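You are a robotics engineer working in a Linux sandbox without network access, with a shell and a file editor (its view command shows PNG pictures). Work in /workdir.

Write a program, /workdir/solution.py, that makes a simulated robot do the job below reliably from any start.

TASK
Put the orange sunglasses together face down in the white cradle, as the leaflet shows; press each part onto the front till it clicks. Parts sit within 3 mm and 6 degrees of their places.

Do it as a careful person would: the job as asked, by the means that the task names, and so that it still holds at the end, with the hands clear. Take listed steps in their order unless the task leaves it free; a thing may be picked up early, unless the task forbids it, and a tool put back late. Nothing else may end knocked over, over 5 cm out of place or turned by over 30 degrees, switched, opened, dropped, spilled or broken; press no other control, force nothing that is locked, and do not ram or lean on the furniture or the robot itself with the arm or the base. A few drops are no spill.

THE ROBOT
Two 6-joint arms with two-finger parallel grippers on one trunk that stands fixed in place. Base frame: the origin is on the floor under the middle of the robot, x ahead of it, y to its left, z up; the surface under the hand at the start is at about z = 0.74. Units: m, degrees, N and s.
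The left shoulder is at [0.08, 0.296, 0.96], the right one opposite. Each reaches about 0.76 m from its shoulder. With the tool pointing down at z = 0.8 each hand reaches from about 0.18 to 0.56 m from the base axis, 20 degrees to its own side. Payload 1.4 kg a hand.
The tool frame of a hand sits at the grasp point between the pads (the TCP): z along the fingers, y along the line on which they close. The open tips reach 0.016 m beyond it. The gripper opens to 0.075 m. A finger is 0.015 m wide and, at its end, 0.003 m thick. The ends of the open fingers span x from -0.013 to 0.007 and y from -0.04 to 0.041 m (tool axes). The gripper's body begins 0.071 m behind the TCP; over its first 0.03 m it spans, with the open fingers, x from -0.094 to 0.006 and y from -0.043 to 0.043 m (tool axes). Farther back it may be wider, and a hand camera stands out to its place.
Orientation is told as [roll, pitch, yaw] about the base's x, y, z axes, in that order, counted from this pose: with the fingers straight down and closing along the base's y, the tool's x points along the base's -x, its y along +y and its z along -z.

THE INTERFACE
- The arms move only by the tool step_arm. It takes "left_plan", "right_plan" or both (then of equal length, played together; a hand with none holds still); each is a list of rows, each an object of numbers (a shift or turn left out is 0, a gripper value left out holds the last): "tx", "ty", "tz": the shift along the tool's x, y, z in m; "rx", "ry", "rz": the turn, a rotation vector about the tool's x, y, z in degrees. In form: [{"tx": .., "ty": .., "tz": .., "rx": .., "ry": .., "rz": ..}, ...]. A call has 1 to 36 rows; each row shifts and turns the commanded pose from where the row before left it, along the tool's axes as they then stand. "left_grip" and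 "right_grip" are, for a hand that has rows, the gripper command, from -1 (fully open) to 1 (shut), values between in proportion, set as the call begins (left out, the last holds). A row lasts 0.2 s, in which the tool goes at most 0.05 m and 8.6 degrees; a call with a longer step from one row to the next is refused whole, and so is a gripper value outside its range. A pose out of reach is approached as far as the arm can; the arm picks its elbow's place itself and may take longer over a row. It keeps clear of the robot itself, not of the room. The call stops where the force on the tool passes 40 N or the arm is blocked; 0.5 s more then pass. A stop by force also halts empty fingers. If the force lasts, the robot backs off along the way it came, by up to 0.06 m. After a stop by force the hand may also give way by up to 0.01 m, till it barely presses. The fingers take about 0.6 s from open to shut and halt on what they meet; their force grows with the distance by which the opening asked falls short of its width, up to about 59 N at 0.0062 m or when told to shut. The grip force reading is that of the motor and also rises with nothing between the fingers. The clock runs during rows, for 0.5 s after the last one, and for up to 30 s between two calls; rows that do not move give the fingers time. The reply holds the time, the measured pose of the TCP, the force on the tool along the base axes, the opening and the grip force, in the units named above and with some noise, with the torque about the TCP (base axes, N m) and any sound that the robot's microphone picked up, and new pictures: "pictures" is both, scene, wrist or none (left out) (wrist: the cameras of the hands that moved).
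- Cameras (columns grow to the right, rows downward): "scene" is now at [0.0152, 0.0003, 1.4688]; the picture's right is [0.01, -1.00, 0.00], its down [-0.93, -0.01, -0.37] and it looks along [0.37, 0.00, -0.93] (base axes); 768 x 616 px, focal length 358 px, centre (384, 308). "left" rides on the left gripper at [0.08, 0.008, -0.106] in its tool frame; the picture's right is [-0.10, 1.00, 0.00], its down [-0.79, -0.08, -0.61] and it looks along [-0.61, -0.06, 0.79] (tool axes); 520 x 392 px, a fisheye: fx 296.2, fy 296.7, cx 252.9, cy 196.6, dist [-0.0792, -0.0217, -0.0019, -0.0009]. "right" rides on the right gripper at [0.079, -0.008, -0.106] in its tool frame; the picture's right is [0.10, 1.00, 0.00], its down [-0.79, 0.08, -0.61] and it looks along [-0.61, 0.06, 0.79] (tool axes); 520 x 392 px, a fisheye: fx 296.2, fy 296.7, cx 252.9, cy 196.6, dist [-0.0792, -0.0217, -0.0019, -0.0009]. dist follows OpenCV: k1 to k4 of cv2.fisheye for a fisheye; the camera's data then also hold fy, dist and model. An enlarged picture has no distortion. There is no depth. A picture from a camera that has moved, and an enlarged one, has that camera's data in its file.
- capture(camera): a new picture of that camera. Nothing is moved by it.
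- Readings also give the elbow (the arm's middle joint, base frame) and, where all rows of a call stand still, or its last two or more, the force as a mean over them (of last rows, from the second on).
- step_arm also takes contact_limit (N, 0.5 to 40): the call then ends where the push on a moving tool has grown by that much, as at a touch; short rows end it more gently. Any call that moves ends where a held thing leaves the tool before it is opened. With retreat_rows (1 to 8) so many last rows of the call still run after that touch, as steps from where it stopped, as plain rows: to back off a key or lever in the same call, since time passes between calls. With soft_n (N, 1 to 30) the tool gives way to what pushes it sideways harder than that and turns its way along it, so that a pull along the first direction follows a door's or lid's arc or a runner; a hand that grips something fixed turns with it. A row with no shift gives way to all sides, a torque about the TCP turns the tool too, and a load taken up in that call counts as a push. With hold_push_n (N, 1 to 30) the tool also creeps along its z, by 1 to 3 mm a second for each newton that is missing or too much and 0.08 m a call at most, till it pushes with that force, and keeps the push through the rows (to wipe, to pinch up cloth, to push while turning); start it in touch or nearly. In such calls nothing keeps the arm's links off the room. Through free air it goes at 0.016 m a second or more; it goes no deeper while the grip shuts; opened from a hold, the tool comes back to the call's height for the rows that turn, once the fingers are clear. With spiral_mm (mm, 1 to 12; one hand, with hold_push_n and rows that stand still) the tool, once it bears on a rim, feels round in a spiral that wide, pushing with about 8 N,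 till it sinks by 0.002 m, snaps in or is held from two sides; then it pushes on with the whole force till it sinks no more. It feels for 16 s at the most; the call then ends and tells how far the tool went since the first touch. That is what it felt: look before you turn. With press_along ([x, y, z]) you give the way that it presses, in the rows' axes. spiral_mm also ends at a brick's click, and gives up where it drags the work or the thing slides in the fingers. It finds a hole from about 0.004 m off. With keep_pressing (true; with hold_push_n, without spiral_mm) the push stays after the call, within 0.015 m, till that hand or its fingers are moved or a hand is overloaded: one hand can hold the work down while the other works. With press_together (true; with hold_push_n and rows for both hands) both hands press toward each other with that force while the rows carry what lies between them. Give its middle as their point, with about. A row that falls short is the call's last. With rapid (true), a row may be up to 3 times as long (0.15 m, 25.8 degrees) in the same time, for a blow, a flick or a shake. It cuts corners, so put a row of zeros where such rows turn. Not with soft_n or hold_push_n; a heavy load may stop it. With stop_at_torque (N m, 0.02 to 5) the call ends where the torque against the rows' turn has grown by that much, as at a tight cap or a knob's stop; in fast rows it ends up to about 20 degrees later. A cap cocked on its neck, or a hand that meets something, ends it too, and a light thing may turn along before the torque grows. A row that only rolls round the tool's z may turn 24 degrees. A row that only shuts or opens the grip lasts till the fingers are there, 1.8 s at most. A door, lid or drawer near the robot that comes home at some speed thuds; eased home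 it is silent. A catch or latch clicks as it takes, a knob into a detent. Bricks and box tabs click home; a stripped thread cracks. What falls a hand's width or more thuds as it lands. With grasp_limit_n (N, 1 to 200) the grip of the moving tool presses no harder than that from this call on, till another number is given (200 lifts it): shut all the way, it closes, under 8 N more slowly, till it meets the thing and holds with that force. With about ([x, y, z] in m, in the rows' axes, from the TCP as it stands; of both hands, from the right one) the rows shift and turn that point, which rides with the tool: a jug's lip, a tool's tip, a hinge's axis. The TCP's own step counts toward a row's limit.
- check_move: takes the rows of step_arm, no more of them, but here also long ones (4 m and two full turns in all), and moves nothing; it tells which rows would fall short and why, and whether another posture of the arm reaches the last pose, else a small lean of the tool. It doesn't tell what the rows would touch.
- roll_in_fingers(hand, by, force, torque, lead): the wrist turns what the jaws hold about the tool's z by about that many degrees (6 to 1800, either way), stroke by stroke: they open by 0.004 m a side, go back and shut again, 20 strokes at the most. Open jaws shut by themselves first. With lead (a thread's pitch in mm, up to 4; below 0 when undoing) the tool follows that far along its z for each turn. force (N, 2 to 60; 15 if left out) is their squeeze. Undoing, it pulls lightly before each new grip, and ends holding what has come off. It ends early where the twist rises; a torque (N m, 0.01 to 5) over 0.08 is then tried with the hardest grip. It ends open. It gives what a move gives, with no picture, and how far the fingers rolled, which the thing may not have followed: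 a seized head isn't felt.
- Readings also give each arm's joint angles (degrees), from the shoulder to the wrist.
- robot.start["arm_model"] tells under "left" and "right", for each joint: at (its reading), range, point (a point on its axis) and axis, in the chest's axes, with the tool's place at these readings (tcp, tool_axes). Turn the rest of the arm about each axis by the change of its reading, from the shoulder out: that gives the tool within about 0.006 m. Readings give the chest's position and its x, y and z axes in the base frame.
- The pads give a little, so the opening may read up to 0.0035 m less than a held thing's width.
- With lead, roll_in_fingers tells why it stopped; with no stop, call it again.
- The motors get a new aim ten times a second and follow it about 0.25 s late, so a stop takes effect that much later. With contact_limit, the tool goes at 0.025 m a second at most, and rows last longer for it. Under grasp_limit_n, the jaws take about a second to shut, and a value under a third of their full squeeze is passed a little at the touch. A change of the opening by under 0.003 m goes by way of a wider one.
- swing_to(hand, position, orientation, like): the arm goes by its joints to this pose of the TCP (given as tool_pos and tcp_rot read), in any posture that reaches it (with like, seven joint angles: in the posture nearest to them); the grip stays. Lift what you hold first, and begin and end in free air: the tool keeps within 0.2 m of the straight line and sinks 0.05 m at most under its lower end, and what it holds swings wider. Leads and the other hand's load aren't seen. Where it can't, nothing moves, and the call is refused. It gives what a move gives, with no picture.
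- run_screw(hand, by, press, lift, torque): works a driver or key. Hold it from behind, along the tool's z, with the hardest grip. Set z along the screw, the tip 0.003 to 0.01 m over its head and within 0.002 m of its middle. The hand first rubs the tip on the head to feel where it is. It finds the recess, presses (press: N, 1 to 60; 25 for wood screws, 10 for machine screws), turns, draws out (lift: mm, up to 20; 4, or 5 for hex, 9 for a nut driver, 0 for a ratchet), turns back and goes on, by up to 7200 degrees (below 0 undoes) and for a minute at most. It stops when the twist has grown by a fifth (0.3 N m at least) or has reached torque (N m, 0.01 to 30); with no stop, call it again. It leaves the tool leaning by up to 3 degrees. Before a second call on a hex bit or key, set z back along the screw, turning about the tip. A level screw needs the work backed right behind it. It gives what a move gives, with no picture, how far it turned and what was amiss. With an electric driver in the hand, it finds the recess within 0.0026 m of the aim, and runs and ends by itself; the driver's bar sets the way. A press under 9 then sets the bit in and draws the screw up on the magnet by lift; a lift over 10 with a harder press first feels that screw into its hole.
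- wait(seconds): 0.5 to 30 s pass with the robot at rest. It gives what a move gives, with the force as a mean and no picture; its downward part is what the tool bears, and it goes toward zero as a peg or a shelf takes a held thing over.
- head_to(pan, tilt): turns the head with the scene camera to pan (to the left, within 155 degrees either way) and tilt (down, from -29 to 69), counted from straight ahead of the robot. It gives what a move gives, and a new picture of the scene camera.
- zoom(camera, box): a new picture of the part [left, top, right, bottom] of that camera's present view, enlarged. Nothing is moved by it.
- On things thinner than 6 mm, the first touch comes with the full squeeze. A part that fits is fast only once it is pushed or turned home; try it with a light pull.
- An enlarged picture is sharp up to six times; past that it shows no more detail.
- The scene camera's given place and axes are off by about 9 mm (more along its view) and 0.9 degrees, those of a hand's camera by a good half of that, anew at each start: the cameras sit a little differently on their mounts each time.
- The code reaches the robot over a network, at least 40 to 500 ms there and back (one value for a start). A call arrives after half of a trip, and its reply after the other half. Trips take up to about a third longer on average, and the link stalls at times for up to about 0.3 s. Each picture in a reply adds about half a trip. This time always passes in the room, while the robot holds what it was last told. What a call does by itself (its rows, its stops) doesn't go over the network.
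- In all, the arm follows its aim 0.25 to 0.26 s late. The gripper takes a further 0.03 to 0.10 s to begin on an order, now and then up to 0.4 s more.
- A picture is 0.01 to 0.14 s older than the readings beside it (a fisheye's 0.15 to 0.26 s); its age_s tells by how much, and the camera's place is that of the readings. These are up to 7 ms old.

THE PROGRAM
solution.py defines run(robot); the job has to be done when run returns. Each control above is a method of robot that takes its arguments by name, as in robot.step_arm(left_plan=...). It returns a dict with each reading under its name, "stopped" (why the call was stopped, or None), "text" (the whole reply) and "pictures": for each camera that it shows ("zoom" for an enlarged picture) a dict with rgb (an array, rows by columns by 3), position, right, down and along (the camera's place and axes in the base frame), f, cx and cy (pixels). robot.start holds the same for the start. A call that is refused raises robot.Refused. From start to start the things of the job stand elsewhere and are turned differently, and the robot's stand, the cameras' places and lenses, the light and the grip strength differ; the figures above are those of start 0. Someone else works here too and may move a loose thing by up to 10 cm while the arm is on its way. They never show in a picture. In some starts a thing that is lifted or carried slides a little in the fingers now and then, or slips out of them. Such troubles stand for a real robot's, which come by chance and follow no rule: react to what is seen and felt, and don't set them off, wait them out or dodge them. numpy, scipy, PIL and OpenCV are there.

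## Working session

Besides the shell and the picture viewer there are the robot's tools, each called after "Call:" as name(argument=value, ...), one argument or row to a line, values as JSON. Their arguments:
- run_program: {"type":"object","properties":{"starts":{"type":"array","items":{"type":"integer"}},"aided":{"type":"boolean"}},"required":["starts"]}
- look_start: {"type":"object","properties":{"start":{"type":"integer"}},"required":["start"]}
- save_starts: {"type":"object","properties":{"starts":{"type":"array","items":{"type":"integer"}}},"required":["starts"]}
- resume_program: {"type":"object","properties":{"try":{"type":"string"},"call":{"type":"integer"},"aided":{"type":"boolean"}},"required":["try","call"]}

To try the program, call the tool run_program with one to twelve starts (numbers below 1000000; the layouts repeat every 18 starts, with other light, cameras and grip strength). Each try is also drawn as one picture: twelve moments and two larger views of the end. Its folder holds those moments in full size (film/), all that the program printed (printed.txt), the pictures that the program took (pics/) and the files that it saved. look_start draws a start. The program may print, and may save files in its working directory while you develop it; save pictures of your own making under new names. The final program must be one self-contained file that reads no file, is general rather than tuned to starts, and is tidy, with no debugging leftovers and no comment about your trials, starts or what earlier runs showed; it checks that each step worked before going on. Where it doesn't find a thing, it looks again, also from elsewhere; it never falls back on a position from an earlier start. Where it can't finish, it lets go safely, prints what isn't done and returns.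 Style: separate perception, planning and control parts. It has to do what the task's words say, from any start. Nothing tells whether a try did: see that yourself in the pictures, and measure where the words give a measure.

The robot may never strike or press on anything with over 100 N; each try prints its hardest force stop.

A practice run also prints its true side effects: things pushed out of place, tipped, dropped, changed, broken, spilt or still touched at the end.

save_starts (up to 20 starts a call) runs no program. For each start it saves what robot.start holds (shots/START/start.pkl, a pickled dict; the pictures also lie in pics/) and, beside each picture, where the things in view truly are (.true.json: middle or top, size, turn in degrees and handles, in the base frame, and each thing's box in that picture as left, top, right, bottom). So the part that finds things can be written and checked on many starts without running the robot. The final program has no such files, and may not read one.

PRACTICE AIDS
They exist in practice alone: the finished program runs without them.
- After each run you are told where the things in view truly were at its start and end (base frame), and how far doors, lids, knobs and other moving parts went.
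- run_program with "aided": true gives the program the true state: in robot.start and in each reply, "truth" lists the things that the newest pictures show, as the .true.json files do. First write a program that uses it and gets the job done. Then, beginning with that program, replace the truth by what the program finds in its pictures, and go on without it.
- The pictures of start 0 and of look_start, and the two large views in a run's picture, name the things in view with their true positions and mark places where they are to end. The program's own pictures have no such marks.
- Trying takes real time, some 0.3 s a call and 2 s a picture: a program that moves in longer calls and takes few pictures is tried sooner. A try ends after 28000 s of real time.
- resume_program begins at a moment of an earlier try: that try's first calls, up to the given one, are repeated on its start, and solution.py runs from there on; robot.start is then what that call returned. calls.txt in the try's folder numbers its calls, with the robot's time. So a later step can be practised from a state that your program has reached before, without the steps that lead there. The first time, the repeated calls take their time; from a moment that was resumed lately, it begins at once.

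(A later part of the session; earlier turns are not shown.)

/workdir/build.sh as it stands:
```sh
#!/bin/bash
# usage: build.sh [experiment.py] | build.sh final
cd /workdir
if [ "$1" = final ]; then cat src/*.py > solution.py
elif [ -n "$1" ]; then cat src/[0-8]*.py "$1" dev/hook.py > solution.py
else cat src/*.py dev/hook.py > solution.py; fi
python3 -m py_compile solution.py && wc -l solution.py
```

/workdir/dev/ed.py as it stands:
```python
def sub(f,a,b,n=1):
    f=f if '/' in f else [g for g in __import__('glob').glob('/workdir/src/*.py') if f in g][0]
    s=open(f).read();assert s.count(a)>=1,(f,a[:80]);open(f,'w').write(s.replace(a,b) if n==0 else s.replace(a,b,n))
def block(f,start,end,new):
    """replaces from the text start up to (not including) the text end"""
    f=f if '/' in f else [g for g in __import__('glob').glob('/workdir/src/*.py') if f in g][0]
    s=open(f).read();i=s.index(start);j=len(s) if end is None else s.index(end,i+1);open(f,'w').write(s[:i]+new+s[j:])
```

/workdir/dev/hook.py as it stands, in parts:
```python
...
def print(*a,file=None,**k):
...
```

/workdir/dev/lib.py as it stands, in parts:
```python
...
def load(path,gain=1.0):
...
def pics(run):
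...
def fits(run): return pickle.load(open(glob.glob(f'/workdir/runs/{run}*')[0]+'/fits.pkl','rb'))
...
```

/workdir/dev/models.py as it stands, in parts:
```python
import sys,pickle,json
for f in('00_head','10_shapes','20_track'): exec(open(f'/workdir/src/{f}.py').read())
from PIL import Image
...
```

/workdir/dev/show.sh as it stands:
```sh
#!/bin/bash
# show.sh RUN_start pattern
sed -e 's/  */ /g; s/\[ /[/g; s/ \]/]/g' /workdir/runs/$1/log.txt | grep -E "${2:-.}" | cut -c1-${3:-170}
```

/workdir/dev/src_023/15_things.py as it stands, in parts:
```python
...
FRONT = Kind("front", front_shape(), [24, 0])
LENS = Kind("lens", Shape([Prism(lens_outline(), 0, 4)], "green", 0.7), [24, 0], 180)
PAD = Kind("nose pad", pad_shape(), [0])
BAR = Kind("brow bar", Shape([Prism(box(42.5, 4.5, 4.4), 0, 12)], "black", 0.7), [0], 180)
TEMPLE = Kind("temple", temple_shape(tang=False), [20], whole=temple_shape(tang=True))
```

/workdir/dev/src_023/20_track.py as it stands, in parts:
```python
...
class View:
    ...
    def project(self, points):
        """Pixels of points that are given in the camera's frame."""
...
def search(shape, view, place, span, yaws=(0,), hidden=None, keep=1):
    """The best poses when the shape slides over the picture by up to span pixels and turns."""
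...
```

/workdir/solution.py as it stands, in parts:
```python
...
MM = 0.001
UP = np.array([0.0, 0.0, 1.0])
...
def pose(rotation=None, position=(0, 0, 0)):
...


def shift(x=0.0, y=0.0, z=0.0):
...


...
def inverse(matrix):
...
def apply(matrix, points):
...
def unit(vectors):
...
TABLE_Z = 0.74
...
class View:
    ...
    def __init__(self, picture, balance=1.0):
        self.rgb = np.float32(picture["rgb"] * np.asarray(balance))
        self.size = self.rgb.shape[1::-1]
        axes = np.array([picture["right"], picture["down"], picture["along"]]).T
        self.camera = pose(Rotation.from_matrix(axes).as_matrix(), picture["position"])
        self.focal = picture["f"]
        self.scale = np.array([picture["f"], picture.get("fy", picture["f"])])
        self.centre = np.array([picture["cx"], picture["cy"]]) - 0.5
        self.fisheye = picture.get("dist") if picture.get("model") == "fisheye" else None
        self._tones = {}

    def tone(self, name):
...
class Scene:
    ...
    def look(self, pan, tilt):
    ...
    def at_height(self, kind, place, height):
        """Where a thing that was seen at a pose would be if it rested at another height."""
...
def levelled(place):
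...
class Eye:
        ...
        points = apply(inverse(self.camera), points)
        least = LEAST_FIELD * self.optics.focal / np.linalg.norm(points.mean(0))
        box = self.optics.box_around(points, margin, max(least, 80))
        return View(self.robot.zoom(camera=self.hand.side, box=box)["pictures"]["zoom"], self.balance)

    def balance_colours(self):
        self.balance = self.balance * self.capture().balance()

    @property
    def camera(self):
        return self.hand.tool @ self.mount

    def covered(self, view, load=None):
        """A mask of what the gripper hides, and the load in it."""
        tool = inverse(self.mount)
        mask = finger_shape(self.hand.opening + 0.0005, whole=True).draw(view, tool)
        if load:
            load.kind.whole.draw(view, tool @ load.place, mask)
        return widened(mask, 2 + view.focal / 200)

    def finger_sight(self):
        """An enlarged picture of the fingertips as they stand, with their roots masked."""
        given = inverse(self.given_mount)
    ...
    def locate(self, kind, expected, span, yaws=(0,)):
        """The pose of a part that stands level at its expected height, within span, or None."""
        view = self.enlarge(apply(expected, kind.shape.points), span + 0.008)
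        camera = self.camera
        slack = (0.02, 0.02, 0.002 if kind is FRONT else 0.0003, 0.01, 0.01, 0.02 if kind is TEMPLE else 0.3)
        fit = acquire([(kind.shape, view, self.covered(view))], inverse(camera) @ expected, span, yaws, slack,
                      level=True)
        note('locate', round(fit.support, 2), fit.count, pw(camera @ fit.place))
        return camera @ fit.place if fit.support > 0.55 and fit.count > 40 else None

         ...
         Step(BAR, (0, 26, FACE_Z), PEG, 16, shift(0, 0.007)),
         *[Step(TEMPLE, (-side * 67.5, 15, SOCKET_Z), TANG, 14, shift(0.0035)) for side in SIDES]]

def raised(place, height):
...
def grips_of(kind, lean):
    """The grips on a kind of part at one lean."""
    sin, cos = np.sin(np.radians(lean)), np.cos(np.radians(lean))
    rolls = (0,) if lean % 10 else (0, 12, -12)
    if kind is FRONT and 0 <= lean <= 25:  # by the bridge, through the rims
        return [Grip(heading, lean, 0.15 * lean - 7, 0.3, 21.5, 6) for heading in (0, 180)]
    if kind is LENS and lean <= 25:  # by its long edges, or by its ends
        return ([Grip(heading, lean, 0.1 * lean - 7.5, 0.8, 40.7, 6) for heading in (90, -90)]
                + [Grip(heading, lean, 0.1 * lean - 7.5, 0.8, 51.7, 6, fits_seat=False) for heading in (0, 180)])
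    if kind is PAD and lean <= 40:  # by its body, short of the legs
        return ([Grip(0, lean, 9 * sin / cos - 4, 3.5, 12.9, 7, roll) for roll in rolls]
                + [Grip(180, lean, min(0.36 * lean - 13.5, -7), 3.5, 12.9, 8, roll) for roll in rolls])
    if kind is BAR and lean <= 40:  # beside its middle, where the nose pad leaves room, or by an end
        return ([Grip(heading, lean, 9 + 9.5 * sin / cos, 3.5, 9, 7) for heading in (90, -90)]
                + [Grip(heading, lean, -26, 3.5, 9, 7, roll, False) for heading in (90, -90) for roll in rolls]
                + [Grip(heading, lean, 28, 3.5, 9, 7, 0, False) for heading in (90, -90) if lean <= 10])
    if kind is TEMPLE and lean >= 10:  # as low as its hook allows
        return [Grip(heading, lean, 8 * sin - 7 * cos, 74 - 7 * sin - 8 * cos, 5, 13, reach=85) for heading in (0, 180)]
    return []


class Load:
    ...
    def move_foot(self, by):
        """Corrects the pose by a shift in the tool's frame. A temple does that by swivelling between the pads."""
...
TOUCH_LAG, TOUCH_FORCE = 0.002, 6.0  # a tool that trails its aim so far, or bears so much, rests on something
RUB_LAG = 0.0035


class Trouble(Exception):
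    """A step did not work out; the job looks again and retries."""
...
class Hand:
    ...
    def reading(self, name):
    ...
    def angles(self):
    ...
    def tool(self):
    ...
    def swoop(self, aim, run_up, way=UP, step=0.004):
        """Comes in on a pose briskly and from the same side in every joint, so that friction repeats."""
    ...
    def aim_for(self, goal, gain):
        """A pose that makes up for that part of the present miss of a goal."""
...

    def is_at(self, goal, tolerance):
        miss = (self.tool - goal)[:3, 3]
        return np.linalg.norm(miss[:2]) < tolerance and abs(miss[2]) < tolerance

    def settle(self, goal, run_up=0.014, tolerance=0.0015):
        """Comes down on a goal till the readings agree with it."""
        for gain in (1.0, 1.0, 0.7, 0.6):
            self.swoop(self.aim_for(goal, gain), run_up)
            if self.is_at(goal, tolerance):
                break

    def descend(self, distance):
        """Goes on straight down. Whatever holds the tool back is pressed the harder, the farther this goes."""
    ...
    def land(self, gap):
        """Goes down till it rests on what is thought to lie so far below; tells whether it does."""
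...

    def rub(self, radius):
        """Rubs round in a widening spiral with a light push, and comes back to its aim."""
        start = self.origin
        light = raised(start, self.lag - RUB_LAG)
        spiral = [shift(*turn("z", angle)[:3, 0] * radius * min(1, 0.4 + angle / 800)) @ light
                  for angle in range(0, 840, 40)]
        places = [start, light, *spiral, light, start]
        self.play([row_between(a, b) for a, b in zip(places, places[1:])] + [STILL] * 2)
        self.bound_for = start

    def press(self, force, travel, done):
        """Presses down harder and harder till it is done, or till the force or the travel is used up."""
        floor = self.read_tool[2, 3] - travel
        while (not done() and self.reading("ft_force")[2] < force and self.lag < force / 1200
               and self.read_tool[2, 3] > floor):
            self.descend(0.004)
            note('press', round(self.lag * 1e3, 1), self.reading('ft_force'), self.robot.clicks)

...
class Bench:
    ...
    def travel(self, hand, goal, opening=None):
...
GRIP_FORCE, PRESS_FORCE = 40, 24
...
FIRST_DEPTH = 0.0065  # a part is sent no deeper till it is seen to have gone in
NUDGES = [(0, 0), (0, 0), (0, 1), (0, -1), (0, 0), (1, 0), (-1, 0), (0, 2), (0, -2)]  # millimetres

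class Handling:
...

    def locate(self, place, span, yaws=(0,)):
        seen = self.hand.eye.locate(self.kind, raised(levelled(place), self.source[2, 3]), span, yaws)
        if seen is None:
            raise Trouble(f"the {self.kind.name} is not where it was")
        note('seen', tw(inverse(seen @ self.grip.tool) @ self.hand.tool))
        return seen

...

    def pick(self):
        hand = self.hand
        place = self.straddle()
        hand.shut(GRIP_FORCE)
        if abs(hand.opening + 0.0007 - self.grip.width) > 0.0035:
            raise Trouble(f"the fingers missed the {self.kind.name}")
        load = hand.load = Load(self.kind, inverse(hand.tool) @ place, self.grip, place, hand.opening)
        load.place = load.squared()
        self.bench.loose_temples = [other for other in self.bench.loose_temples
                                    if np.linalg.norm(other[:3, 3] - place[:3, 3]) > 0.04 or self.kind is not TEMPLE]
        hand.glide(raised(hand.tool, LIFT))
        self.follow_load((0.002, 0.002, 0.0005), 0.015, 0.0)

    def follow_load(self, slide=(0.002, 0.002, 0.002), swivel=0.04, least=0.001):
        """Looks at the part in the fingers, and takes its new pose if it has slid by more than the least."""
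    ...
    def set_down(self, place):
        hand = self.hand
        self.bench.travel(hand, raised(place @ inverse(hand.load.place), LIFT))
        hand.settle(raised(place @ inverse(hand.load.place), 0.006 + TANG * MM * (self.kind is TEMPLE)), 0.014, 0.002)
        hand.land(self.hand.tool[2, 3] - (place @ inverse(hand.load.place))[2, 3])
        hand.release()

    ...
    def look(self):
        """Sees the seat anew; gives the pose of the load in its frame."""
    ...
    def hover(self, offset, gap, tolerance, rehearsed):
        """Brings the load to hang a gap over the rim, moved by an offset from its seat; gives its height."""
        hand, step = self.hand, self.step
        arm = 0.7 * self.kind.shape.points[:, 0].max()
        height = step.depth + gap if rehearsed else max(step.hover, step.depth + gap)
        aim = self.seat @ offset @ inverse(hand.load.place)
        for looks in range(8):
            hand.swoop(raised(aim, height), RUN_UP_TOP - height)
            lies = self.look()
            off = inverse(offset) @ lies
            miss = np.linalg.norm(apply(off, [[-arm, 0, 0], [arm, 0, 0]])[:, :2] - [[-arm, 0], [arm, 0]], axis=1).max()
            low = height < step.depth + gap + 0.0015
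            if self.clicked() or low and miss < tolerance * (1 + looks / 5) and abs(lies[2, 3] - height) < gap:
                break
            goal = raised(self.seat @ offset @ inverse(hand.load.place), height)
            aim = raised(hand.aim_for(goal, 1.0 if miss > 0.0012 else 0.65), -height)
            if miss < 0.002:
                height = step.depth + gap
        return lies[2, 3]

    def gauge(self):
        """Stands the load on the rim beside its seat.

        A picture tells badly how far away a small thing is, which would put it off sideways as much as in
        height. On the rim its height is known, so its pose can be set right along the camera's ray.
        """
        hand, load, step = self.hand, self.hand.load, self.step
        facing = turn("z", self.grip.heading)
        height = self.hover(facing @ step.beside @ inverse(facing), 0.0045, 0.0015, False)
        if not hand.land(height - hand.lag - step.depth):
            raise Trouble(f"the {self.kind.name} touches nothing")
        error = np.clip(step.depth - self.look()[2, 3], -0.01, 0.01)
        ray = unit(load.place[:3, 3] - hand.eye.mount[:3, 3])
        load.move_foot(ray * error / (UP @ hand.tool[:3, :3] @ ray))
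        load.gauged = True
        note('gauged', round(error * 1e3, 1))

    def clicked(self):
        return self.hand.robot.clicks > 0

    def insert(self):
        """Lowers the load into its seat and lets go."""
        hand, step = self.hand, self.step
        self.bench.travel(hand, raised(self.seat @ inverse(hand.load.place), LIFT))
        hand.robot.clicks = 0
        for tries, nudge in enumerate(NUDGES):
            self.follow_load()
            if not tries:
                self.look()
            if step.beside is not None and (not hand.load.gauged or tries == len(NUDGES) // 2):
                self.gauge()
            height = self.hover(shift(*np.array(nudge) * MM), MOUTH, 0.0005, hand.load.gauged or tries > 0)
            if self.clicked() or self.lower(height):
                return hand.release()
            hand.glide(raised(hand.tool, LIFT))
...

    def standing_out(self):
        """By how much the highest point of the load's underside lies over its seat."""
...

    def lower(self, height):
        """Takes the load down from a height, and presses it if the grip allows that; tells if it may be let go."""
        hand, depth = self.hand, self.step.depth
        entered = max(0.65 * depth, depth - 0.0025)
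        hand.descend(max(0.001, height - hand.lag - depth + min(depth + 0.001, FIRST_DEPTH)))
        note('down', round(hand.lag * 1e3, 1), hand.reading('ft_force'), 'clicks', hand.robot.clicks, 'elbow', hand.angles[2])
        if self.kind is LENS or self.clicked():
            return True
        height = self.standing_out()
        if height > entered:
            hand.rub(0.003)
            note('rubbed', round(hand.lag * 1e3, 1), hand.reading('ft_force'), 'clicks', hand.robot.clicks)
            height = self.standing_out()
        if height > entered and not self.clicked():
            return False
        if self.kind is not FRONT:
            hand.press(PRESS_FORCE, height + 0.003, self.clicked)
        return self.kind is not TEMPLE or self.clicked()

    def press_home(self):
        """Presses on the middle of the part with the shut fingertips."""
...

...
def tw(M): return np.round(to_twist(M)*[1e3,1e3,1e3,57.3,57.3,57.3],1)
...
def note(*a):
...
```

```bash
cd /workdir; dev/show.sh 024_start21 '.' 140 | grep -E '==|down|rubbed|look|load|gauged|press|finger' | awk '{ if ($4=="look") {print $1,$2,$4,$5,$6,$7,$8,$9,$10,$NF} else print }' | sed -n '/== front/,/== right lens/p;/== nose pad/,$p' | cut -c1-130; for s in 20 22 23; do dev/show.sh 024_start$s '.' 140 | sed -n '/== front/,/== right lens/p' | grep -A1 -E 'down|rubbed' | cut -c1-80; done
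```

```text
[31 f16 p18] == front left lean 5 heading 0 cost 5 False
[41 f20 p22] load 0.97 1.2 0.0212 [-1.2 0.5 -0.1 0.2 0. 0.2] [-0. -0.7 0.6 0.6 0.3 0.1]
[43 f21 p23] load 0.99 0.0 0.0212 [0. -0. -0. 0. 0. 0.] [-0. -0.7 0.6 0.6 0.3 0.1]
[44 f23 look [0.7 1.6 33.9 -0.6 -0.2 -0.8] 0.6
[46 f25 look [-2. 2.1 7.6 0.3 0.7 6.] 1.3
[48 f27 look [-0.6 -0.2 6.5 -0.1 0.1 5.] 1.7
[50 f29 look [-0.5 -0.1 2.1 0.1 0. 5.1] TOUCH
[50 f29 p27] gauged -0.1
[52 f31 look [0. -0.8 3.4 -0.4 0.1 0.1] 1.8
[54 f33 look [0.5 -0.3 4.2 0.1 -0.2 -0.] 1.4
[55 f33 p29] down 2.3 [-1.9, 2.3, 6.8] clicks 0 elbow 76.6
[56 f35 look [0.3 -0.7 1.8 -0.1 -0.1 -0.] TOUCH
[57 f35 p30] rubbed 1.5 [0.8, 0.1, 7.5] clicks 0
[58 f37 look [0.3 -0.8 0.8 -0.3 -0.7 -0.] TOUCH
[60 f38 p32] load 0.95 0.6 0.0212 [-0. 0. 0.7 -2.7 -0.1 -0.] [-0. -0.6 1.2 -2.1 0.2 0.1]
[62 f40 look [0.7 -1.6 9.1 -0. -0.2 -0.2] 1.4
[64 f42 look [0.4 1. 4.9 0.2 0.1 0.1] 1.4
[66 f44 look [-0.6 0.3 3.8 0.2 0.1 -0.1] 0.8
[67 f44 p35] down 0.8 [0.8, 0.1, 5.5] clicks 0 elbow 76.7
[68 f46 look [-0.9 -0.2 0. 0. 0.1 -0.1] TOUCH
[76 f52 p40] == right lens left lean 0 heading -90 cost 0 False
[139 f101 p64] == nose pad left lean 5 heading 180 cost 23 (354.4,0.8,740.0 yaw 120.0 tilt 0.0)
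[149 f105 p68] load 0.98 2.6 0.0124 [0.2 -3.5 0.1 0. 0.1 0.3] [0.2 -3.1 2.7 0.3 0.1 0.3]
[156 f105 p68] == nose pad left lean 0 heading 0 cost 1 False
[167 f109 p72] load 0.76 0.2 0.0122 [-0.1 -0.1 -0.2 -0.3 0. -0.4] [-0.1 -0.3 0.9 -0.4 0. -0.4]
[170 f110 p73] load 0.98 0.9 0.0122 [0.2 0.9 -2.1 3.9 0.1 0.3] [0.1 0.5 -1.2 3.5 0.1 -0.1]
[171 f114 look [-1. 0.2 30.6 0.1 -0.1 -1.4] 2.2
[173 f118 look [4.4 0.9 12.3 -0.1 0.4 0.7] 1.9
[176 f122 look [4.3 -1. 4.5 -0.4 0.1 0.6] TOUCH
[176 f122 p76] gauged 1.3
[178 f126 look [0. -1. 7.8 0.2 0.1 0.] 1.3
[180 f130 look [0.2 -0.7 7.6 -0.1 0. -0.] 0.9
[182 f134 look [0.7 -0.1 9.1 0.1 -0. -0.2] 1.7
[184 f138 look [0.2 0.1 8.3 -0.1 0.2 0.2] 1.5
[185 f138 p80] down 1.0 [5.0, -0.8, 5.3] clicks 1 elbow 61.3
[190 f139 p82] == brow bar left lean 0 heading -90 cost 2 False
[201 f143 p86] load 1.0 0.6 0.0084 [0.6 -0. 0.2 0.1 -0.4 0.2] [0.2 -0. 1.9 0.1 -0.5 0.2]
[203 f144 p87] load 0.99 0.1 0.0084 [-0.1 0. 0.2 -0. -0.2 -0.1] [0.1 -0. 2.1 0. -0.7 0.1]
[204 f148 look [2.1 -0.7 31.5 0. -0.6 -0.7] 0.6
[206 f152 look [5.7 -0.7 15.8 0.4 0.3 1.1] 0.2
[208 f156 look [7. 0.6 11.7 0. -0.1 -0.1] 1.5
[211 f160 look [6.4 -0.1 4.5 0.1 0.2 -0.2] TOUCH
[211 f160 p91] gauged 1.3
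[213 f164 look [0.1 -0.2 7.1 -0.2 0.2 -0.1] 1.8
[214 f164 p92] down 4.7 [3.5, -2.9, 13.0] clicks 0 elbow 59.9
[215 f168 look [-0.4 -0.4 5.5 -0.3 0.5 -0.1] TOUCH
[216 f168 p93] rubbed 4.7 [-1.3, -0.4, 10.8] clicks 0
[217 f172 look [-0.6 0.2 5.5 -0.1 0.5 -0.2] TOUCH
[219 f173 p95] load 0.98 0.2 0.0084 [0.4 -0. -0.5 -0. 0.2 -0.1] [-0.1 0. 2.6 0. -0.3 0.]
[221 f177 look [0.3 -1. 13.3 0.3 0. 0.2] 1.5
[223 f181 look [0.1 0.4 8.5 0.1 0. -0.] 1.3
[224 f181 p97] down 1.2 [-0.4, -1.0, 5.1] clicks 0 elbow 60.8
[225 f185 look [-0. -0.3 0.9 -0.1 0.1 -0.1] TOUCH
[226 f185 p98] press 4.1 [3.2, -3.2, 11.5] 0
[227 f185 p98] press 7.3 [2.6, -3.3, 15.3] 0
[228 f185 p98] press 10.1 [-1.7, -0.5, 18.2] 0
[229 f185 p98] press 13.0 [0.0, -3.1, 23.7] 1
[236 f187 p101] == left temple right lean 55 heading 0 cost 47 False
[246 f191 p105] load 0.97 0.2 0.0044 [0.3 0. -0. 0. -0.1 0.1] [0.3 -2.3 -0.7 -0. -0.1 0.1]
[248 f192 p106] load 0.98 0.2 0.0044 [-0.1 0. -0. -0. -0. 0.1] [0.2 -2.3 -0.7 -0. -0.1 0.1]
[249 f196 look [-3.6 2.5 30.9 -1.2 1.1 0.5] -1.3
[251 f200 look [8.1 -0.4 9.4 0.5 -0.7 -1.3] -0.3
[253 f204 look [2.6 -1.4 16.7 0.7 0.3 0.2] 0.9
[255 f208 look [1.5 -0.5 8.5 1. 0.7 0.4] TOUCH
[255 f208 p110] gauged 0.5
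[257 f212 look [0.6 0.3 13.8 0.3 0.3 0.4] 1.4
[259 f216 look [0. 0.1 12.2 -0. 0. 0.1] 1.8
[260 f216 p112] down 5.5 [-1.7, 0.5, 6.6] clicks 0 elbow 48.5
[261 f220 look [-0.9 0.7 9.7 1.3 -0. 0.2] TOUCH
[262 f220 p113] rubbed 6.0 [1.7, 5.1, 4.9] clicks 0
[263 f224 look [-3.4 7.2 9.3 2.5 0.4 -1.] TOUCH
[265 f225 p115] load 0.99 0.2 0.0044 [-0.1 0. -0.1 -0. -0.1 0.1] [0.3 -3.2 -0.3 -0.7 -0.2 0.1]
[267 f229 look [3.2 0.4 14.7 -0.1 -0.1 0.9] 1.5
[269 f233 look [-1. -0.5 14.9 0.2 0.4 0.2] 1.1
[271 f237 look [0.2 0.1 10.9 -0.1 0.1 -0.] 1.4
[272 f237 p118] down 6.1 [-1.7, -0.4, 4.2] clicks 0 elbow 45.9
[273 f241 look [-0.8 2. 9.9 0.7 0.1 0.] TOUCH
[274 f241 p119] rubbed 6.8 [2.2, 4.6, 6.1] clicks 0
[275 f245 look [-4.2 7.8 9.5 1.9 0.7 -1.6] TOUCH
[277 f246 p121] load 0.96 0.2 0.0044 [-0.2 0. -0.2 -0. -0. 0.1] [0.2 -3.2 -0.4 -0.7 -0.1 0.1]
[279 f250 look [5.2 2.7 9.8 -0.6 -0.9 -0.7] 0.0
[281 f254 look [-0.3 -0.1 11.9 0.3 -0. -0.1] 1.5
[283 f258 look [0.1 2.4 13. 0.5 0.2 0.1] 1.9
[285 f262 look [0.2 0.8 12.4 0. -0.2 -0.2] 1.9
[286 f262 p125] down 5.8 [-1.6, -0.9, 7.3] clicks 0 elbow 49.9
[287 f266 look [-0.9 0.4 10. 1.3 0.1 0.8] TOUCH
[288 f266 p126] rubbed 6.5 [2.5, 5.4, 5.1] clicks 0
[289 f270 look [-2.8 6.4 9.4 2.2 0.1 -0.4] TOUCH
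[291 f271 p128] load 0.98 0.2 0.0044 [-0.1 0. -0.2 -0. -0.1 0.1] [0.3 -3.2 -0.4 -0.7 -0.2 0.1]
[293 f275 look [4. -2.3 13.5 0.1 -0.4 0.9] 0.4
[295 f279 look [0.3 -1.9 10.9 -0.5 -0. 0.] 1.0
[297 f283 look [-0.3 -1. 10.8 -0.1 0.1 0.] 1.0
[298 f283 p131] down 6.0 [-0.5, 2.1, 5.4] clicks 0 elbow 46.4
[299 f287 look [-1.1 0.9 9.8 0.9 -0.1 -0.4] TOUCH
[300 f287 p132] rubbed 6.6 [3.0, 6.2, 5.6] clicks 0
[301 f291 look [-5. 7.1 9.5 2. 0.9 -1.7] TOUCH
[303 f292 p134] load 0.97 0.3 0.0044 [-0.2 0. -0.3 -0. -0. 0.1] [0.2 -3.2 -0.5 -0.7 -0.1 0.1]
[305 f296 look [8.1 0.7 21.7 0.7 -0.5 0.8] 1.5
[307 f300 look [3.7 -0.2 14.1 -0.2 0. 0.2] 1.6
[309 f304 look [2.6 1.4 10. 0.1 0.3 0.4] TOUCH
[309 f304 p137] gauged -1.0
[311 f308 look [0.9 0.2 9.9 0.1 -0.3 -0.1] 2.2
[313 f312 look [0.6 -0.4 9.5 -0.2 -0. -0.] 0.1
[315 f316 look [-0.4 -0.1 9.3 -0.1 0.3 -0.2] 0.3
[316 f316 p140] down 2.0 [-2.2, -3.0, 1.3] clicks 0 elbow 42.8
[317 f320 look [-0.1 -0.6 5.1 -0.2 -0.3 0.5] TOUCH
[318 f320 p141] press 2.2 [-3.1, -5.3, 1.5] 0
[319 f320 p141] press 4.7 [-1.9, 2.4, 6.2] 1
[326 f321 p143] == right temple right lean 30 heading 0 cost 21 False
[336 f325 p147] load 0.96 0.2 0.004 [0.1 0. 0.3 -0. -0.1 0.1] [0.1 -4.4 0.7 -0.5 -0.1 0.1]
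[338 f326 p148] load 0.89 0.1 0.004 [0.1 0. -0. -0. -0.1 0.1] [0.2 -4.4 0.6 -0.5 -0.1 0.2]
[339 f330 look [-3.3 1.5 33.5 0.2 -0. -0.9] -0.6
[341 f334 look [6.7 0.1 10.7 -0.5 -0.6 -0.9] 1.1
[343 f338 look [3.7 -0.4 15. -0. 0.1 0.1] 0.0
[345 f342 look [3.5 0.2 8.6 0.1 0.2 0.2] TOUCH
[345 f342 p152] gauged 0.4
[347 f346 look [-0.7 0.1 14. 0.1 0.4 -0.1] 1.0
[349 f350 look [0.3 0.4 12.3 0.2 -0.1 0.1] 1.8
[350 f350 p154] down 4.6 [-0.6, 1.5, 8.8] clicks 0 elbow 68.8
[351 f354 look [0.5 0.4 8.6 0.3 -0.4 0.8] TOUCH
[352 f354 p155] rubbed -1.7 [2.9, 3.1, 5.2] clicks 1
[353 f358 look [-0.8 -0.9 0.2 -0.5 -0.1 0.6] 5.2
[62 f38 p31] down 0.9 [-0.8, -0.2, 3.5] clicks 0 elbow 62.4
[63 f40 p32] look [0.8 0.4 -0.2 0.2 -0.1 0.1] 1.0 [0. -0.5 0. 0.2 -0.1 0.] [0. 0
[56 f34 p29] down 2.6 [0.0, 0.6, 5.8] clicks 0 elbow 79.4
[57 f36 p30] look [0.3 -1. 1.9 -0.2 -0.1 -0.1] 0.99 [0.1 -0.3 -0.1 0. 0.1 -0.1] 
[58 f36 p30] rubbed 2.4 [0.9, -0.6, 7.0] clicks 0
[59 f38 p31] look [0.2 -1.1 1.8 -0.5 -0.7 -0.1] 1.0 [0.5 -0.4 -0.1 0.1 0.1 -0.1]
--
[66 f43 p34] down 2.3 [-0.3, 0.3, 7.7] clicks 0 elbow 79.5
[67 f45 p35] look [0.7 -0.9 1.7 -0.5 -0.6 0.1] 0.99 [0.7 -0.5 -0.4 0. 0.1 -0.2] 
[68 f45 p35] rubbed 2.2 [0.5, -0.4, 7.4] clicks 0
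[69 f47 p36] look [0.7 -1. 1.5 -0.6 -0.8 0.1] 0.99 [0.5 -0. -0.1 0.1 0.1 -0.1] [
--
[82 f58 p42] down 1.4 [0.3, -0.9, 4.0] clicks 0 elbow 79.6
[83 f60 p43] look [-0.5 0.5 0. 0.1 -0. 0.] 1.0 [0.2 -0.1 0.4 0. 0. 0.] [0. 0. 0.
[62 f39 p32] down 1.6 [0.4, 1.0, 6.4] clicks 0 elbow 78.7
[63 f41 p33] look [0.3 0.1 0.9 0.1 -0.2 -0.1] 1.0 [0.2 -0.4 -0.3 0.1 0. -0.1] [0
```

```bash
cd /workdir; cat > dev/t18.py <<'E'
exec(open('/workdir/dev/lib.py').read())
import re
for run in ['024_start21','023_start1','024_start22','024_start23']:
    F=fits(run);P=pics(run);kind=None
    L=open(glob.glob(f'/workdir/runs/{run}*')[0]+'/log.txt').read().splitlines()
    for a,b in zip(L,L[1:]):
        if '==' in a: kind=[k for k in (FRONT,LENS,PAD,BAR,TEMPLE) if k.name in a][0];side=a.split('lean')[0].split()[-1]
        if '] load' in a and '] look' in b and int(b[1:].split()[0])-int(a[1:].split()[0])==1:
            pz=int(re.search(r'p(\d+)',a).group(1));p=int(re.search(r'p(\d+)',b).group(1))
            vz=load(P[pz]);vc=load(P[p]);N=vz.size[0]
            ys,xs=np.mgrid[0:N,0:N];pts=np.dstack([(np.dstack([xs,ys])-vz.centre)/vz.scale,np.ones(xs.shape)])
            w=cv2.remap(vc.rgb,vc.project(pts).astype(np.float32),None,cv2.INTER_CUBIC)
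            k=vz.focal/vc.focal
            A=cv2.GaussianBlur(vz.rgb.mean(2),(0,0),k*1.2);B=cv2.GaussianBlur(w.mean(2),(0,0),k*1.0)
            out=[]
            for sl in (np.s_[20:-20,20:-20],np.s_[20:N//2,20:-20],np.s_[N//2:-20,20:-20]):
                M=np.eye(2,3,dtype=np.float32)
                try: _,M=cv2.findTransformECC(A[sl].copy(),B[sl].copy(),M,cv2.MOTION_TRANSLATION,(3,80,1e-6));out.append(np.round(M[:,2]/k,2))
                except Exception as e: out.append(None)
            print(run[-7:],side,kind.name,round(k,2),*out)
E
python3 dev/t18.py
```

```text
start21 left front 1.04 [-0.21  0.79] [-0.24  1.81] [-0.18 -0.49]
start21 left lens 3.15 [-0.03 -0.13] [0.23 0.52] [-0.26 -0.37]
start21 left lens 3.15 [-0.15 -0.09] [0.12 0.37] [-0.32 -0.29]
start21 left nose pad 2.92 [-0.35 -0.2 ] [-0.41  0.07] [-0.3  -0.39]
start21 left brow bar 1.87 [-0.35 -0.09] [-0.49  0.13] [-0.16 -0.25]
start21 right temple 2.43 [ 0.31 -1.13] [-0.28 -1.61] [ 0.37 -0.93]
start21 right temple 3.18 [-0.21 -0.4 ] [-0.13 -0.09] [-0.23 -0.54]
_start1 left front 1.09 [-0.19  0.3 ] [-0.25  1.  ] [-0.21 -0.42]
_start1 right lens 2.95 [-0.04 -0.05] [0.05 0.08] [-0.14 -0.11]
_start1 left lens 3.15 [-0.19  0.28] [-0.13  0.52] [-0.36 -0.16]
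_start1 right nose pad 2.84 [-0.21 -0.23] [-0.16 -0.02] [-0.21 -0.39]
_start1 right brow bar 1.87 [-0.22 -0.24] [-0.13 -0.15] [-0.36 -0.29]
_start1 right temple 2.09 [-0.14 -0.58] [-0.13 -0.46] [-0.14 -0.66]
_start1 right temple 2.11 [-0.16 -0.42] [-0.18 -0.25] [-0.16 -0.56]
start22 left front 1.14 [-0.29 -0.12] [-0.33  0.17] [-0.32 -0.26]
start22 right lens 2.99 [-0.39 -0.39] [-0.4  -0.32] [-0.37 -0.47]
start23 left front 1.05 [-0.27  0.05] [-0.47  0.93] [-0.28 -0.39]
start23 right lens 3.42 [-0.19 -0.19] [-0.11 -0.02] [-0.27 -0.23]
```

```bash
cd /workdir; cat > /tmp/e.py <<'E'
exec(open('dev/ed.py').read())
sub('20_track','''        self.centre = np.array([picture["cx"], picture["cy"]]) - 0.5
        self.fisheye = picture.get("dist") if picture.get("model") == "fisheye" else None
''','''        self.fisheye = picture.get("dist") if picture.get("model") == "fisheye" else None
        self.centre = np.array([picture["cx"], picture["cy"]]) - (0.5 if self.fisheye is None else 0.78)
''')
block('50_hand','    def rub(self','    def press(self, force','')
sub('50_hand','RUB_LAG = 0.0035\n','')
sub('50_hand','''    @property
    def origin(self):''','''    @property
    def tip_height(self):
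        half = self.opening / 2 + 0.002
        return apply(self.tool, [[x, y, 0.016] for x in (-0.004, 0.007) for y in (-half, half)])[:, 2].min()

    @property
    def origin(self):''')
sub('35_eye','''        """The pose of a part that stands level at its expected height, within span, or None."""''','''        """The pose of a part that stands level, within span, or None. Its size tells its height, if it is big."""''')
sub('35_eye','''(0.02, 0.02, 0.002 if kind is FRONT else 0.0003, 0.01''','''(0.02, 0.02, 0.0003 if kind in (PAD, TEMPLE) else 0.004, 0.01''')
sub('45_plan','0.1 * lean - 7.5, 0.8,','0.1 * lean - 7.5, 1.2,',0)
sub('45_plan','shift(0.0035))','shift(0.0047))')
block('60_job','    def locate(self, place, span','    def pick(self):','''    def locate(self, span, yaws=(0,)):
        """Sees the part anew where it stands."""
        seen = self.hand.eye.locate(self.kind, self.source, span, yaws)
        if seen is None:
            raise Trouble(f"the {self.kind.name} is not where it was")
        note('seen', tw(inverse(seen @ self.grip.tool) @ self.hand.tool))
        self.source = raised(levelled(seen), seen[2, 3])
        return seen

    def spot(self):
        """Finds the part from the standoff, at whichever height it turns out to rest."""
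        guess, yaws = self.source, (0,) if self.kind is TEMPLE else (-8, -4, 0, 4, 8)
        for height in sorted(self.kind.rests, key=lambda rest: abs(rest - guess[2, 3])):
            self.source = self.bench.scene.at_height(self.kind, guess, height)
            with suppress(Trouble):
                return self.locate(0.025, yaws)
        raise Trouble(f"the {self.kind.name} is not where it was")

    def sound(self):
        """Touches the table round a part that is too small to show its height."""
        hand = self.hand
        if not hand.land(hand.tip_height - TABLE_Z - 0.002):
            raise Trouble("the fingers don't reach the table")
        self.source = raised(levelled(self.source), hand.tip_height + FLEX)
        note('sounded', round((self.source[2, 3] - TABLE_Z) * 1e3, 1))
        return self.locate(0.006)

    def straddle(self):
        """Brings the open fingers round the part; gives its pose."""
        hand, grip, upright = self.hand, self.grip, self.kind is TEMPLE
        self.bench.travel(hand, self.source @ grip.standoff, grip.opening)
        place = self.spot()
        hand.settle(place @ grip.standoff if upright else raised(place @ grip.tool, 0.015))
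        place = self.locate(0.006)
        if self.kind is PAD:
            hand.swoop(raised(place @ grip.tool, 0.002), 0.026)
            place = self.sound()
        for _ in range(3):
            goal = place @ grip.tool
            hand.swoop(goal, *((grip.reach, -goal[:3, 2], 0.008) if upright else (0.028,)))
            place = self.locate(0.004)
            if hand.is_at(place @ grip.tool, *{TEMPLE: (0.0022, 0.0025), LENS: (0.002, 0.001)}.get(self.kind, ())):
                break
        return place

''')
sub('50_hand','''    def is_at(self, goal, tolerance):
        miss = (self.tool - goal)[:3, 3]
        return np.linalg.norm(miss[:2]) < tolerance and abs(miss[2]) < tolerance

    def settle(self, goal, run_up=0.014, tolerance=0.0015):
        """Comes down on a goal till the readings agree with it."""
        for gain in (1.0, 1.0, 0.7, 0.6):
            self.swoop(self.aim_for(goal, gain), run_up)
            if self.is_at(goal, tolerance):
''','''    def is_at(self, goal, sideways=0.0016, in_height=0.0016):
        miss = (self.tool - goal)[:3, 3]
        return np.linalg.norm(miss[:2]) < sideways and abs(miss[2]) < in_height

    def settle(self, goal):
        """Comes down on a goal till the readings agree with it."""
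        for gain in (1.0, 1.0, 0.7, 0.6):
            self.swoop(self.aim_for(goal, gain), 0.014)
            if self.is_at(goal):
''')
sub('60_job',''' * (self.kind is TEMPLE)), 0.014, 0.002)''',''' * (self.kind is TEMPLE)))''')
sub('60_job','''        self.follow_load((0.002, 0.002, 0.0005), 0.015, 0.0)
''','''        self.follow_load((0.002, 0.002, 0.002 if self.kind is LENS else 0.0005), 0.015, 0.0)
''')
block('60_job','''        error = np.clip(step.depth''','    def clicked(self):','''        self.set_on_rim(self.look())

    def set_on_rim(self, lies):
        """Corrects the load's pose, which was seen to lie so while it stood on the rim."""
        hand, load = self.hand, self.hand.load
        error = np.clip(self.step.depth - lies[2, 3], -0.015, 0.015)
        ray = unit(load.place[:3, 3] - hand.eye.mount[:3, 3])
        load.move_foot(ray * error / (UP @ hand.tool[:3, :3] @ ray))
        load.gauged = True
        note('gauged', round(error * 1e3, 1))

''')
block('60_job','    def standing_out(self):','    def press_home(self):','''    def lower(self, height):
        """Takes the load down from a height, and presses it if the grip allows that; tells if it may be let go."""
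        hand, depth = self.hand, self.step.depth
        hand.descend(max(0.001, height - hand.lag - depth + min(depth + 0.001, FIRST_DEPTH)))
        note('down', round(hand.lag * 1e3, 1), hand.reading('ft_force'), 'clicks', hand.robot.clicks, 'elbow', hand.angles[2])
        if self.kind is LENS or self.clicked():
            return True
        lies = self.look()
        height = apply(lies, self.kind.shape.points * [1, 1, 0])[:, 2].max()
        if height > max(0.65 * depth, depth - 0.0025):
            if hand.lag > TOUCH_LAG and lies[2, 3] > depth + 0.0003:
                self.set_on_rim(lies)
            return False
        if self.kind is not FRONT:
            hand.press(PRESS_FORCE, height + 0.003, self.clicked)
        return self.kind is not TEMPLE or self.clicked()

''')
sub('60_job','''        hand.robot.clicks = 0
''','''        hand.robot.clicks = 0
        lead = shift(y=SAG * (self.kind is FRONT))
''')
sub('60_job','self.hover(shift(*np.array(nudge) * MM),','self.hover(lead @ shift(*np.array(nudge) * MM),')
sub('60_job','''            self.follow_load()
            if not tries:
''','''            self.follow_load()
            if self.kind is LENS and (self.grip.tool @ hand.load.place)[2, 3] > DEEPEST_LENS:
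                raise Trouble("the fingertips stand out under the lens")
            if not tries:
''')
sub('60_job','''NUDGES =''','''FLEX, SAG = 0.0005, 0.0004  # how the hand gives way to a touch, and toward the robot as it sinks
DEEPEST_LENS = 0.0036
NUDGES =''')
sub('60_job','''        hand, load, step = self.hand, self.hand.load, self.step
        facing''','''        hand, step = self.hand, self.step
        facing''')
E
python3 /tmp/e.py; ./build.sh; python3 -m pyflakes solution.py 2>/dev/null | head
```

```text
1908 solution.py
```

Call:
run_program(
  starts=[38,40,41,24,25,26],
)

```text
start 38: the program ran to its end; ended at 527 s after 267 calls; force stops 0; side effects: none; picture: runs/025_start38/film.png
truly, at the start (base frame, m): frame front middle [0.532, 0.232, 0.771], turned -104.0 degrees; sun lens middle [0.298, 0.231, 0.766], turned -73.0 degrees; sun lens middle [0.324, 0.145, 0.766], turned -73.0 degrees; nose pad middle [0.314, -0.27, 0.746], turned -41.0 degrees; brow bar middle [0.466, -0.303, 0.746], turned -3.0 degrees; temple arm middle [0.536, -0.155, 0.82], turned -97.0 degrees; temple arm middle [0.529, -0.214, 0.82], turned -97.0 degrees; lens holder middle [0.311, 0.188, 0.752], turned -73.0 degrees; temple holder middle [0.542, -0.185, 0.75], turned -97.0 degrees; frame rest middle [0.529, 0.233, 0.752], turned -104.0 degrees; leaflet middle [0.731, 0.064, 0.873], turned -84.0 degrees
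truly, at the end (base frame, m): frame front middle [0.46, 0.0, 0.769], turned -89.0 degrees; sun lens middle [0.458, -0.034, 0.767], turned -87.0 degrees; sun lens middle [0.457, 0.035, 0.767], turned -90.0 degrees; nose pad middle [0.463, 0.0, 0.773], turned -89.0 degrees; brow bar middle [0.483, 0.001, 0.773], turned 90.0 degrees; temple arm middle [0.463, 0.068, 0.836], turned -89.0 degrees; temple arm middle [0.464, -0.067, 0.836], turned -90.0 degrees; lens holder middle [0.311, 0.188, 0.752], turned -73.0 degrees; temple bar middle [0.485, 0.73, 0.748], turned -90.0 degrees; temple bar middle [0.539, 0.73, 0.748], turned -90.0 degrees

start 40: the program ran to its end; ended at 852 s after 468 calls; force stops 0; side effects: none; picture: runs/025_start40/film.png
truly, at the start (base frame, m): frame front middle [0.485, 0.251, 0.771], turned -56.0 degrees; sun lens middle [0.252, 0.279, 0.766], turned -88.0 degrees; sun lens middle [0.256, 0.189, 0.766], turned -88.0 degrees; nose pad middle [0.348, -0.143, 0.746], turned 25.0 degrees; brow bar middle [0.547, 0.054, 0.746], turned 73.0 degrees; temple arm middle [0.48, -0.109, 0.82], turned -84.0 degrees; temple arm middle [0.487, -0.168, 0.82], turned -84.0 degrees; lens holder middle [0.254, 0.234, 0.752], turned -88.0 degrees; frame rest middle [0.483, 0.249, 0.752], turned -56.0 degrees; leaflet middle [0.71, 0.139, 0.873], turned -81.0 degrees; temple holder middle [0.492, -0.138, 0.75], turned -84.0 degrees
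truly, at the end (base frame, m): frame front middle [0.416, 0.125, 0.772], turned -80.0 degrees; sun lens middle [0.419, 0.09, 0.77], turned -80.0 degrees; sun lens middle [0.407, 0.158, 0.77], turned -81.0 degrees; nose pad middle [0.418, 0.125, 0.776], turned -80.0 degrees; brow bar middle [0.439, 0.128, 0.776], turned -81.0 degrees; temple arm middle [0.407, 0.192, 0.839], turned -80.0 degrees; temple arm middle [0.584, -0.155, 0.759], turned -84.0 degrees; lens holder middle [0.254, 0.234, 0.752], turned -88.0 degrees; frame rest middle [0.483, 0.249, 0.752], turned -56.0 degrees

start 41: the program ran to its end; ended at 1042 s after 459 calls; force stops 0; side effects: none; picture: runs/025_start41/film.png
truly, at the start (base frame, m): frame front middle [0.469, 0.292, 0.771], turned -99.0 degrees; sun lens middle [0.366, 0.344, 0.766], turned -104.0 degrees; sun lens middle [0.344, 0.256, 0.766], turned -104.0 degrees; nose pad middle [0.298, -0.045, 0.746], turned 24.0 degrees; brow bar middle [0.446, -0.308, 0.746], turned 77.0 degrees; temple arm middle [0.383, -0.144, 0.82], turned -60.0 degrees; temple arm middle [0.414, -0.195, 0.82], turned -60.0 degrees; lens holder middle [0.355, 0.3, 0.752], turned -104.0 degrees; frame rest middle [0.466, 0.293, 0.752], turned -99.0 degrees; temple holder middle [0.406, -0.165, 0.75], turned -60.0 degrees; head block middle [0.367, 0.8, 0.766], turned -90.0 degrees; temple bar middle [0.435, 0.78, 0.748], turned -90.0 degrees
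truly, at the end (base frame, m): frame front middle [0.41, 0.051, 0.769], turned -90.0 degrees; sun lens middle [0.407, 0.017, 0.767], turned 90.0 degrees; sun lens middle [0.407, 0.086, 0.767], turned 90.0 degrees; nose pad middle [0.313, -0.059, 0.746], turned 119.0 degrees; brow bar middle [0.446, -0.308, 0.746], turned 77.0 degrees; temple arm middle [0.383, -0.144, 0.82], turned -60.0 degrees; temple arm middle [0.414, -0.195, 0.82], turned -60.0 degrees; lens holder middle [0.355, 0.3, 0.752], turned -104.0 degrees; frame rest middle [0.466, 0.293, 0.752], turned -99.0 degrees; temple holder middle [0.406, -0.165, 0.75], turned -60.0 degrees

start 24: the program ran to its end; ended at 1224 s after 635 calls; force stops 0; side effects: none; picture: runs/025_start24/film.png
truly, at the start (base frame, m): frame front middle [0.555, 0.397, 0.771], turned -108.0 degrees; sun lens middle [0.374, 0.441, 0.766], turned -57.0 degrees; sun lens middle [0.424, 0.366, 0.766], turned -57.0 degrees; nose pad middle [0.398, -0.165, 0.746], turned -68.0 degrees; brow bar middle [0.488, 0.063, 0.746], turned -127.0 degrees; temple arm middle [0.463, -0.025, 0.82], turned -79.0 degrees; temple arm middle [0.474, -0.084, 0.82], turned -79.0 degrees; lens holder middle [0.399, 0.403, 0.752], turned -57.0 degrees; frame rest middle [0.552, 0.398, 0.752], turned -108.0 degrees; temple holder middle [0.477, -0.053, 0.75], turned -79.0 degrees
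truly, at the end (base frame, m): frame front middle [0.41, 0.149, 0.769], turned -90.0 degrees; sun lens middle [0.407, 0.115, 0.767], turned 91.0 degrees; sun lens middle [0.407, 0.184, 0.767], turned 89.0 degrees; nose pad middle [0.412, 0.149, 0.773], turned -90.0 degrees; brow bar middle [0.433, 0.149, 0.773], turned 90.0 degrees; temple arm middle [0.413, 0.217, 0.836], turned -89.0 degrees; temple arm middle [0.413, 0.082, 0.836], turned -90.0 degrees; lens holder middle [0.399, 0.403, 0.752], turned -57.0 degrees; frame rest middle [0.553, 0.398, 0.752], turned -108.0 degrees

start 25: the program ran to its end; ended at 1139 s after 610 calls; force stops 0; side effects: none; picture: runs/025_start25/film.png
truly, at the start (base frame, m): frame front middle [0.612, 0.302, 0.771], turned -73.0 degrees; sun lens middle [0.502, 0.377, 0.766], turned -101.0 degrees; sun lens middle [0.484, 0.289, 0.766], turned -101.0 degrees; nose pad middle [0.608, -0.051, 0.746], turned -75.0 degrees; brow bar middle [0.419, -0.011, 0.746], turned 122.0 degrees; temple arm middle [0.455, -0.183, 0.82], turned -79.0 degrees; temple arm middle [0.467, -0.242, 0.82], turned -79.0 degrees; temple holder middle [0.47, -0.211, 0.75], turned -79.0 degrees; lens holder middle [0.493, 0.333, 0.752], turned -101.0 degrees; head block middle [0.467, 0.8, 0.766], turned -90.0 degrees
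truly, at the end (base frame, m): frame front middle [0.51, 0.05, 0.769], turned -89.0 degrees; sun lens middle [0.507, 0.015, 0.767], turned 92.0 degrees; sun lens middle [0.506, 0.084, 0.767], turned -89.0 degrees; nose pad middle [0.512, 0.05, 0.773], turned -89.0 degrees; brow bar middle [0.533, 0.05, 0.773], turned 91.0 degrees; temple arm middle [0.512, 0.117, 0.836], turned -88.0 degrees; temple arm middle [0.514, -0.018, 0.836], turned -89.0 degrees; lens holder middle [0.493, 0.333, 0.752], turned -101.0 degrees; head block middle [0.467, 0.8, 0.766], turned -90.0 degrees; temple holder middle [0.47, -0.211, 0.75], turned -79.0 degrees

start 26: the program ran to its end; ended at 586 s after 284 calls; force stops 0; side effects: none; picture: runs/025_start26/film.png
truly, at the start (base frame, m): frame front middle [0.44, 0.28, 0.771], turned -104.0 degrees; sun lens middle [0.229, 0.324, 0.766], turned -82.0 degrees; sun lens middle [0.241, 0.235, 0.766], turned -82.0 degrees; nose pad middle [0.448, 0.031, 0.746], turned -121.0 degrees; brow bar middle [0.285, -0.198, 0.746], turned 151.0 degrees; temple arm middle [0.419, -0.188, 0.82], turned -82.0 degrees; temple arm middle [0.427, -0.248, 0.82], turned -82.0 degrees; frame rest middle [0.437, 0.281, 0.752], turned -104.0 degrees; lens holder middle [0.235, 0.279, 0.752], turned -82.0 degrees; leaflet middle [0.661, 0.079, 0.873], turned -85.0 degrees; temple holder middle [0.432, -0.217, 0.75], turned -82.0 degrees
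truly, at the end (base frame, m): frame front middle [0.36, 0.051, 0.769], turned -89.0 degrees; sun lens middle [0.357, 0.016, 0.767], turned -88.0 degrees; sun lens middle [0.357, 0.085, 0.767], turned 90.0 degrees; nose pad middle [0.362, 0.051, 0.773], turned -90.0 degrees; brow bar middle [0.383, 0.051, 0.773], turned -89.0 degrees; temple arm middle [0.362, 0.118, 0.836], turned -90.0 degrees; temple arm middle [0.364, -0.017, 0.836], turned -90.0 degrees; lens holder middle [0.235, 0.279, 0.752], turned -82.0 degrees; head block middle [0.317, 0.8, 0.766], turned -90.0 degrees; frame rest middle [0.437, 0.281, 0.752], turned -104.0 degrees; temple bar middle [0.385, 0.78, 0.748], turned -90.0 degrees; temple holder middle [0.432, -0.217, 0.75], turned -82.0 degrees; temple bar middle [0.439, 0.78, 0.748], turned -90.0 degrees; temple bar middle [0.493, 0.78, 0.748], turned -90.0 degrees
```

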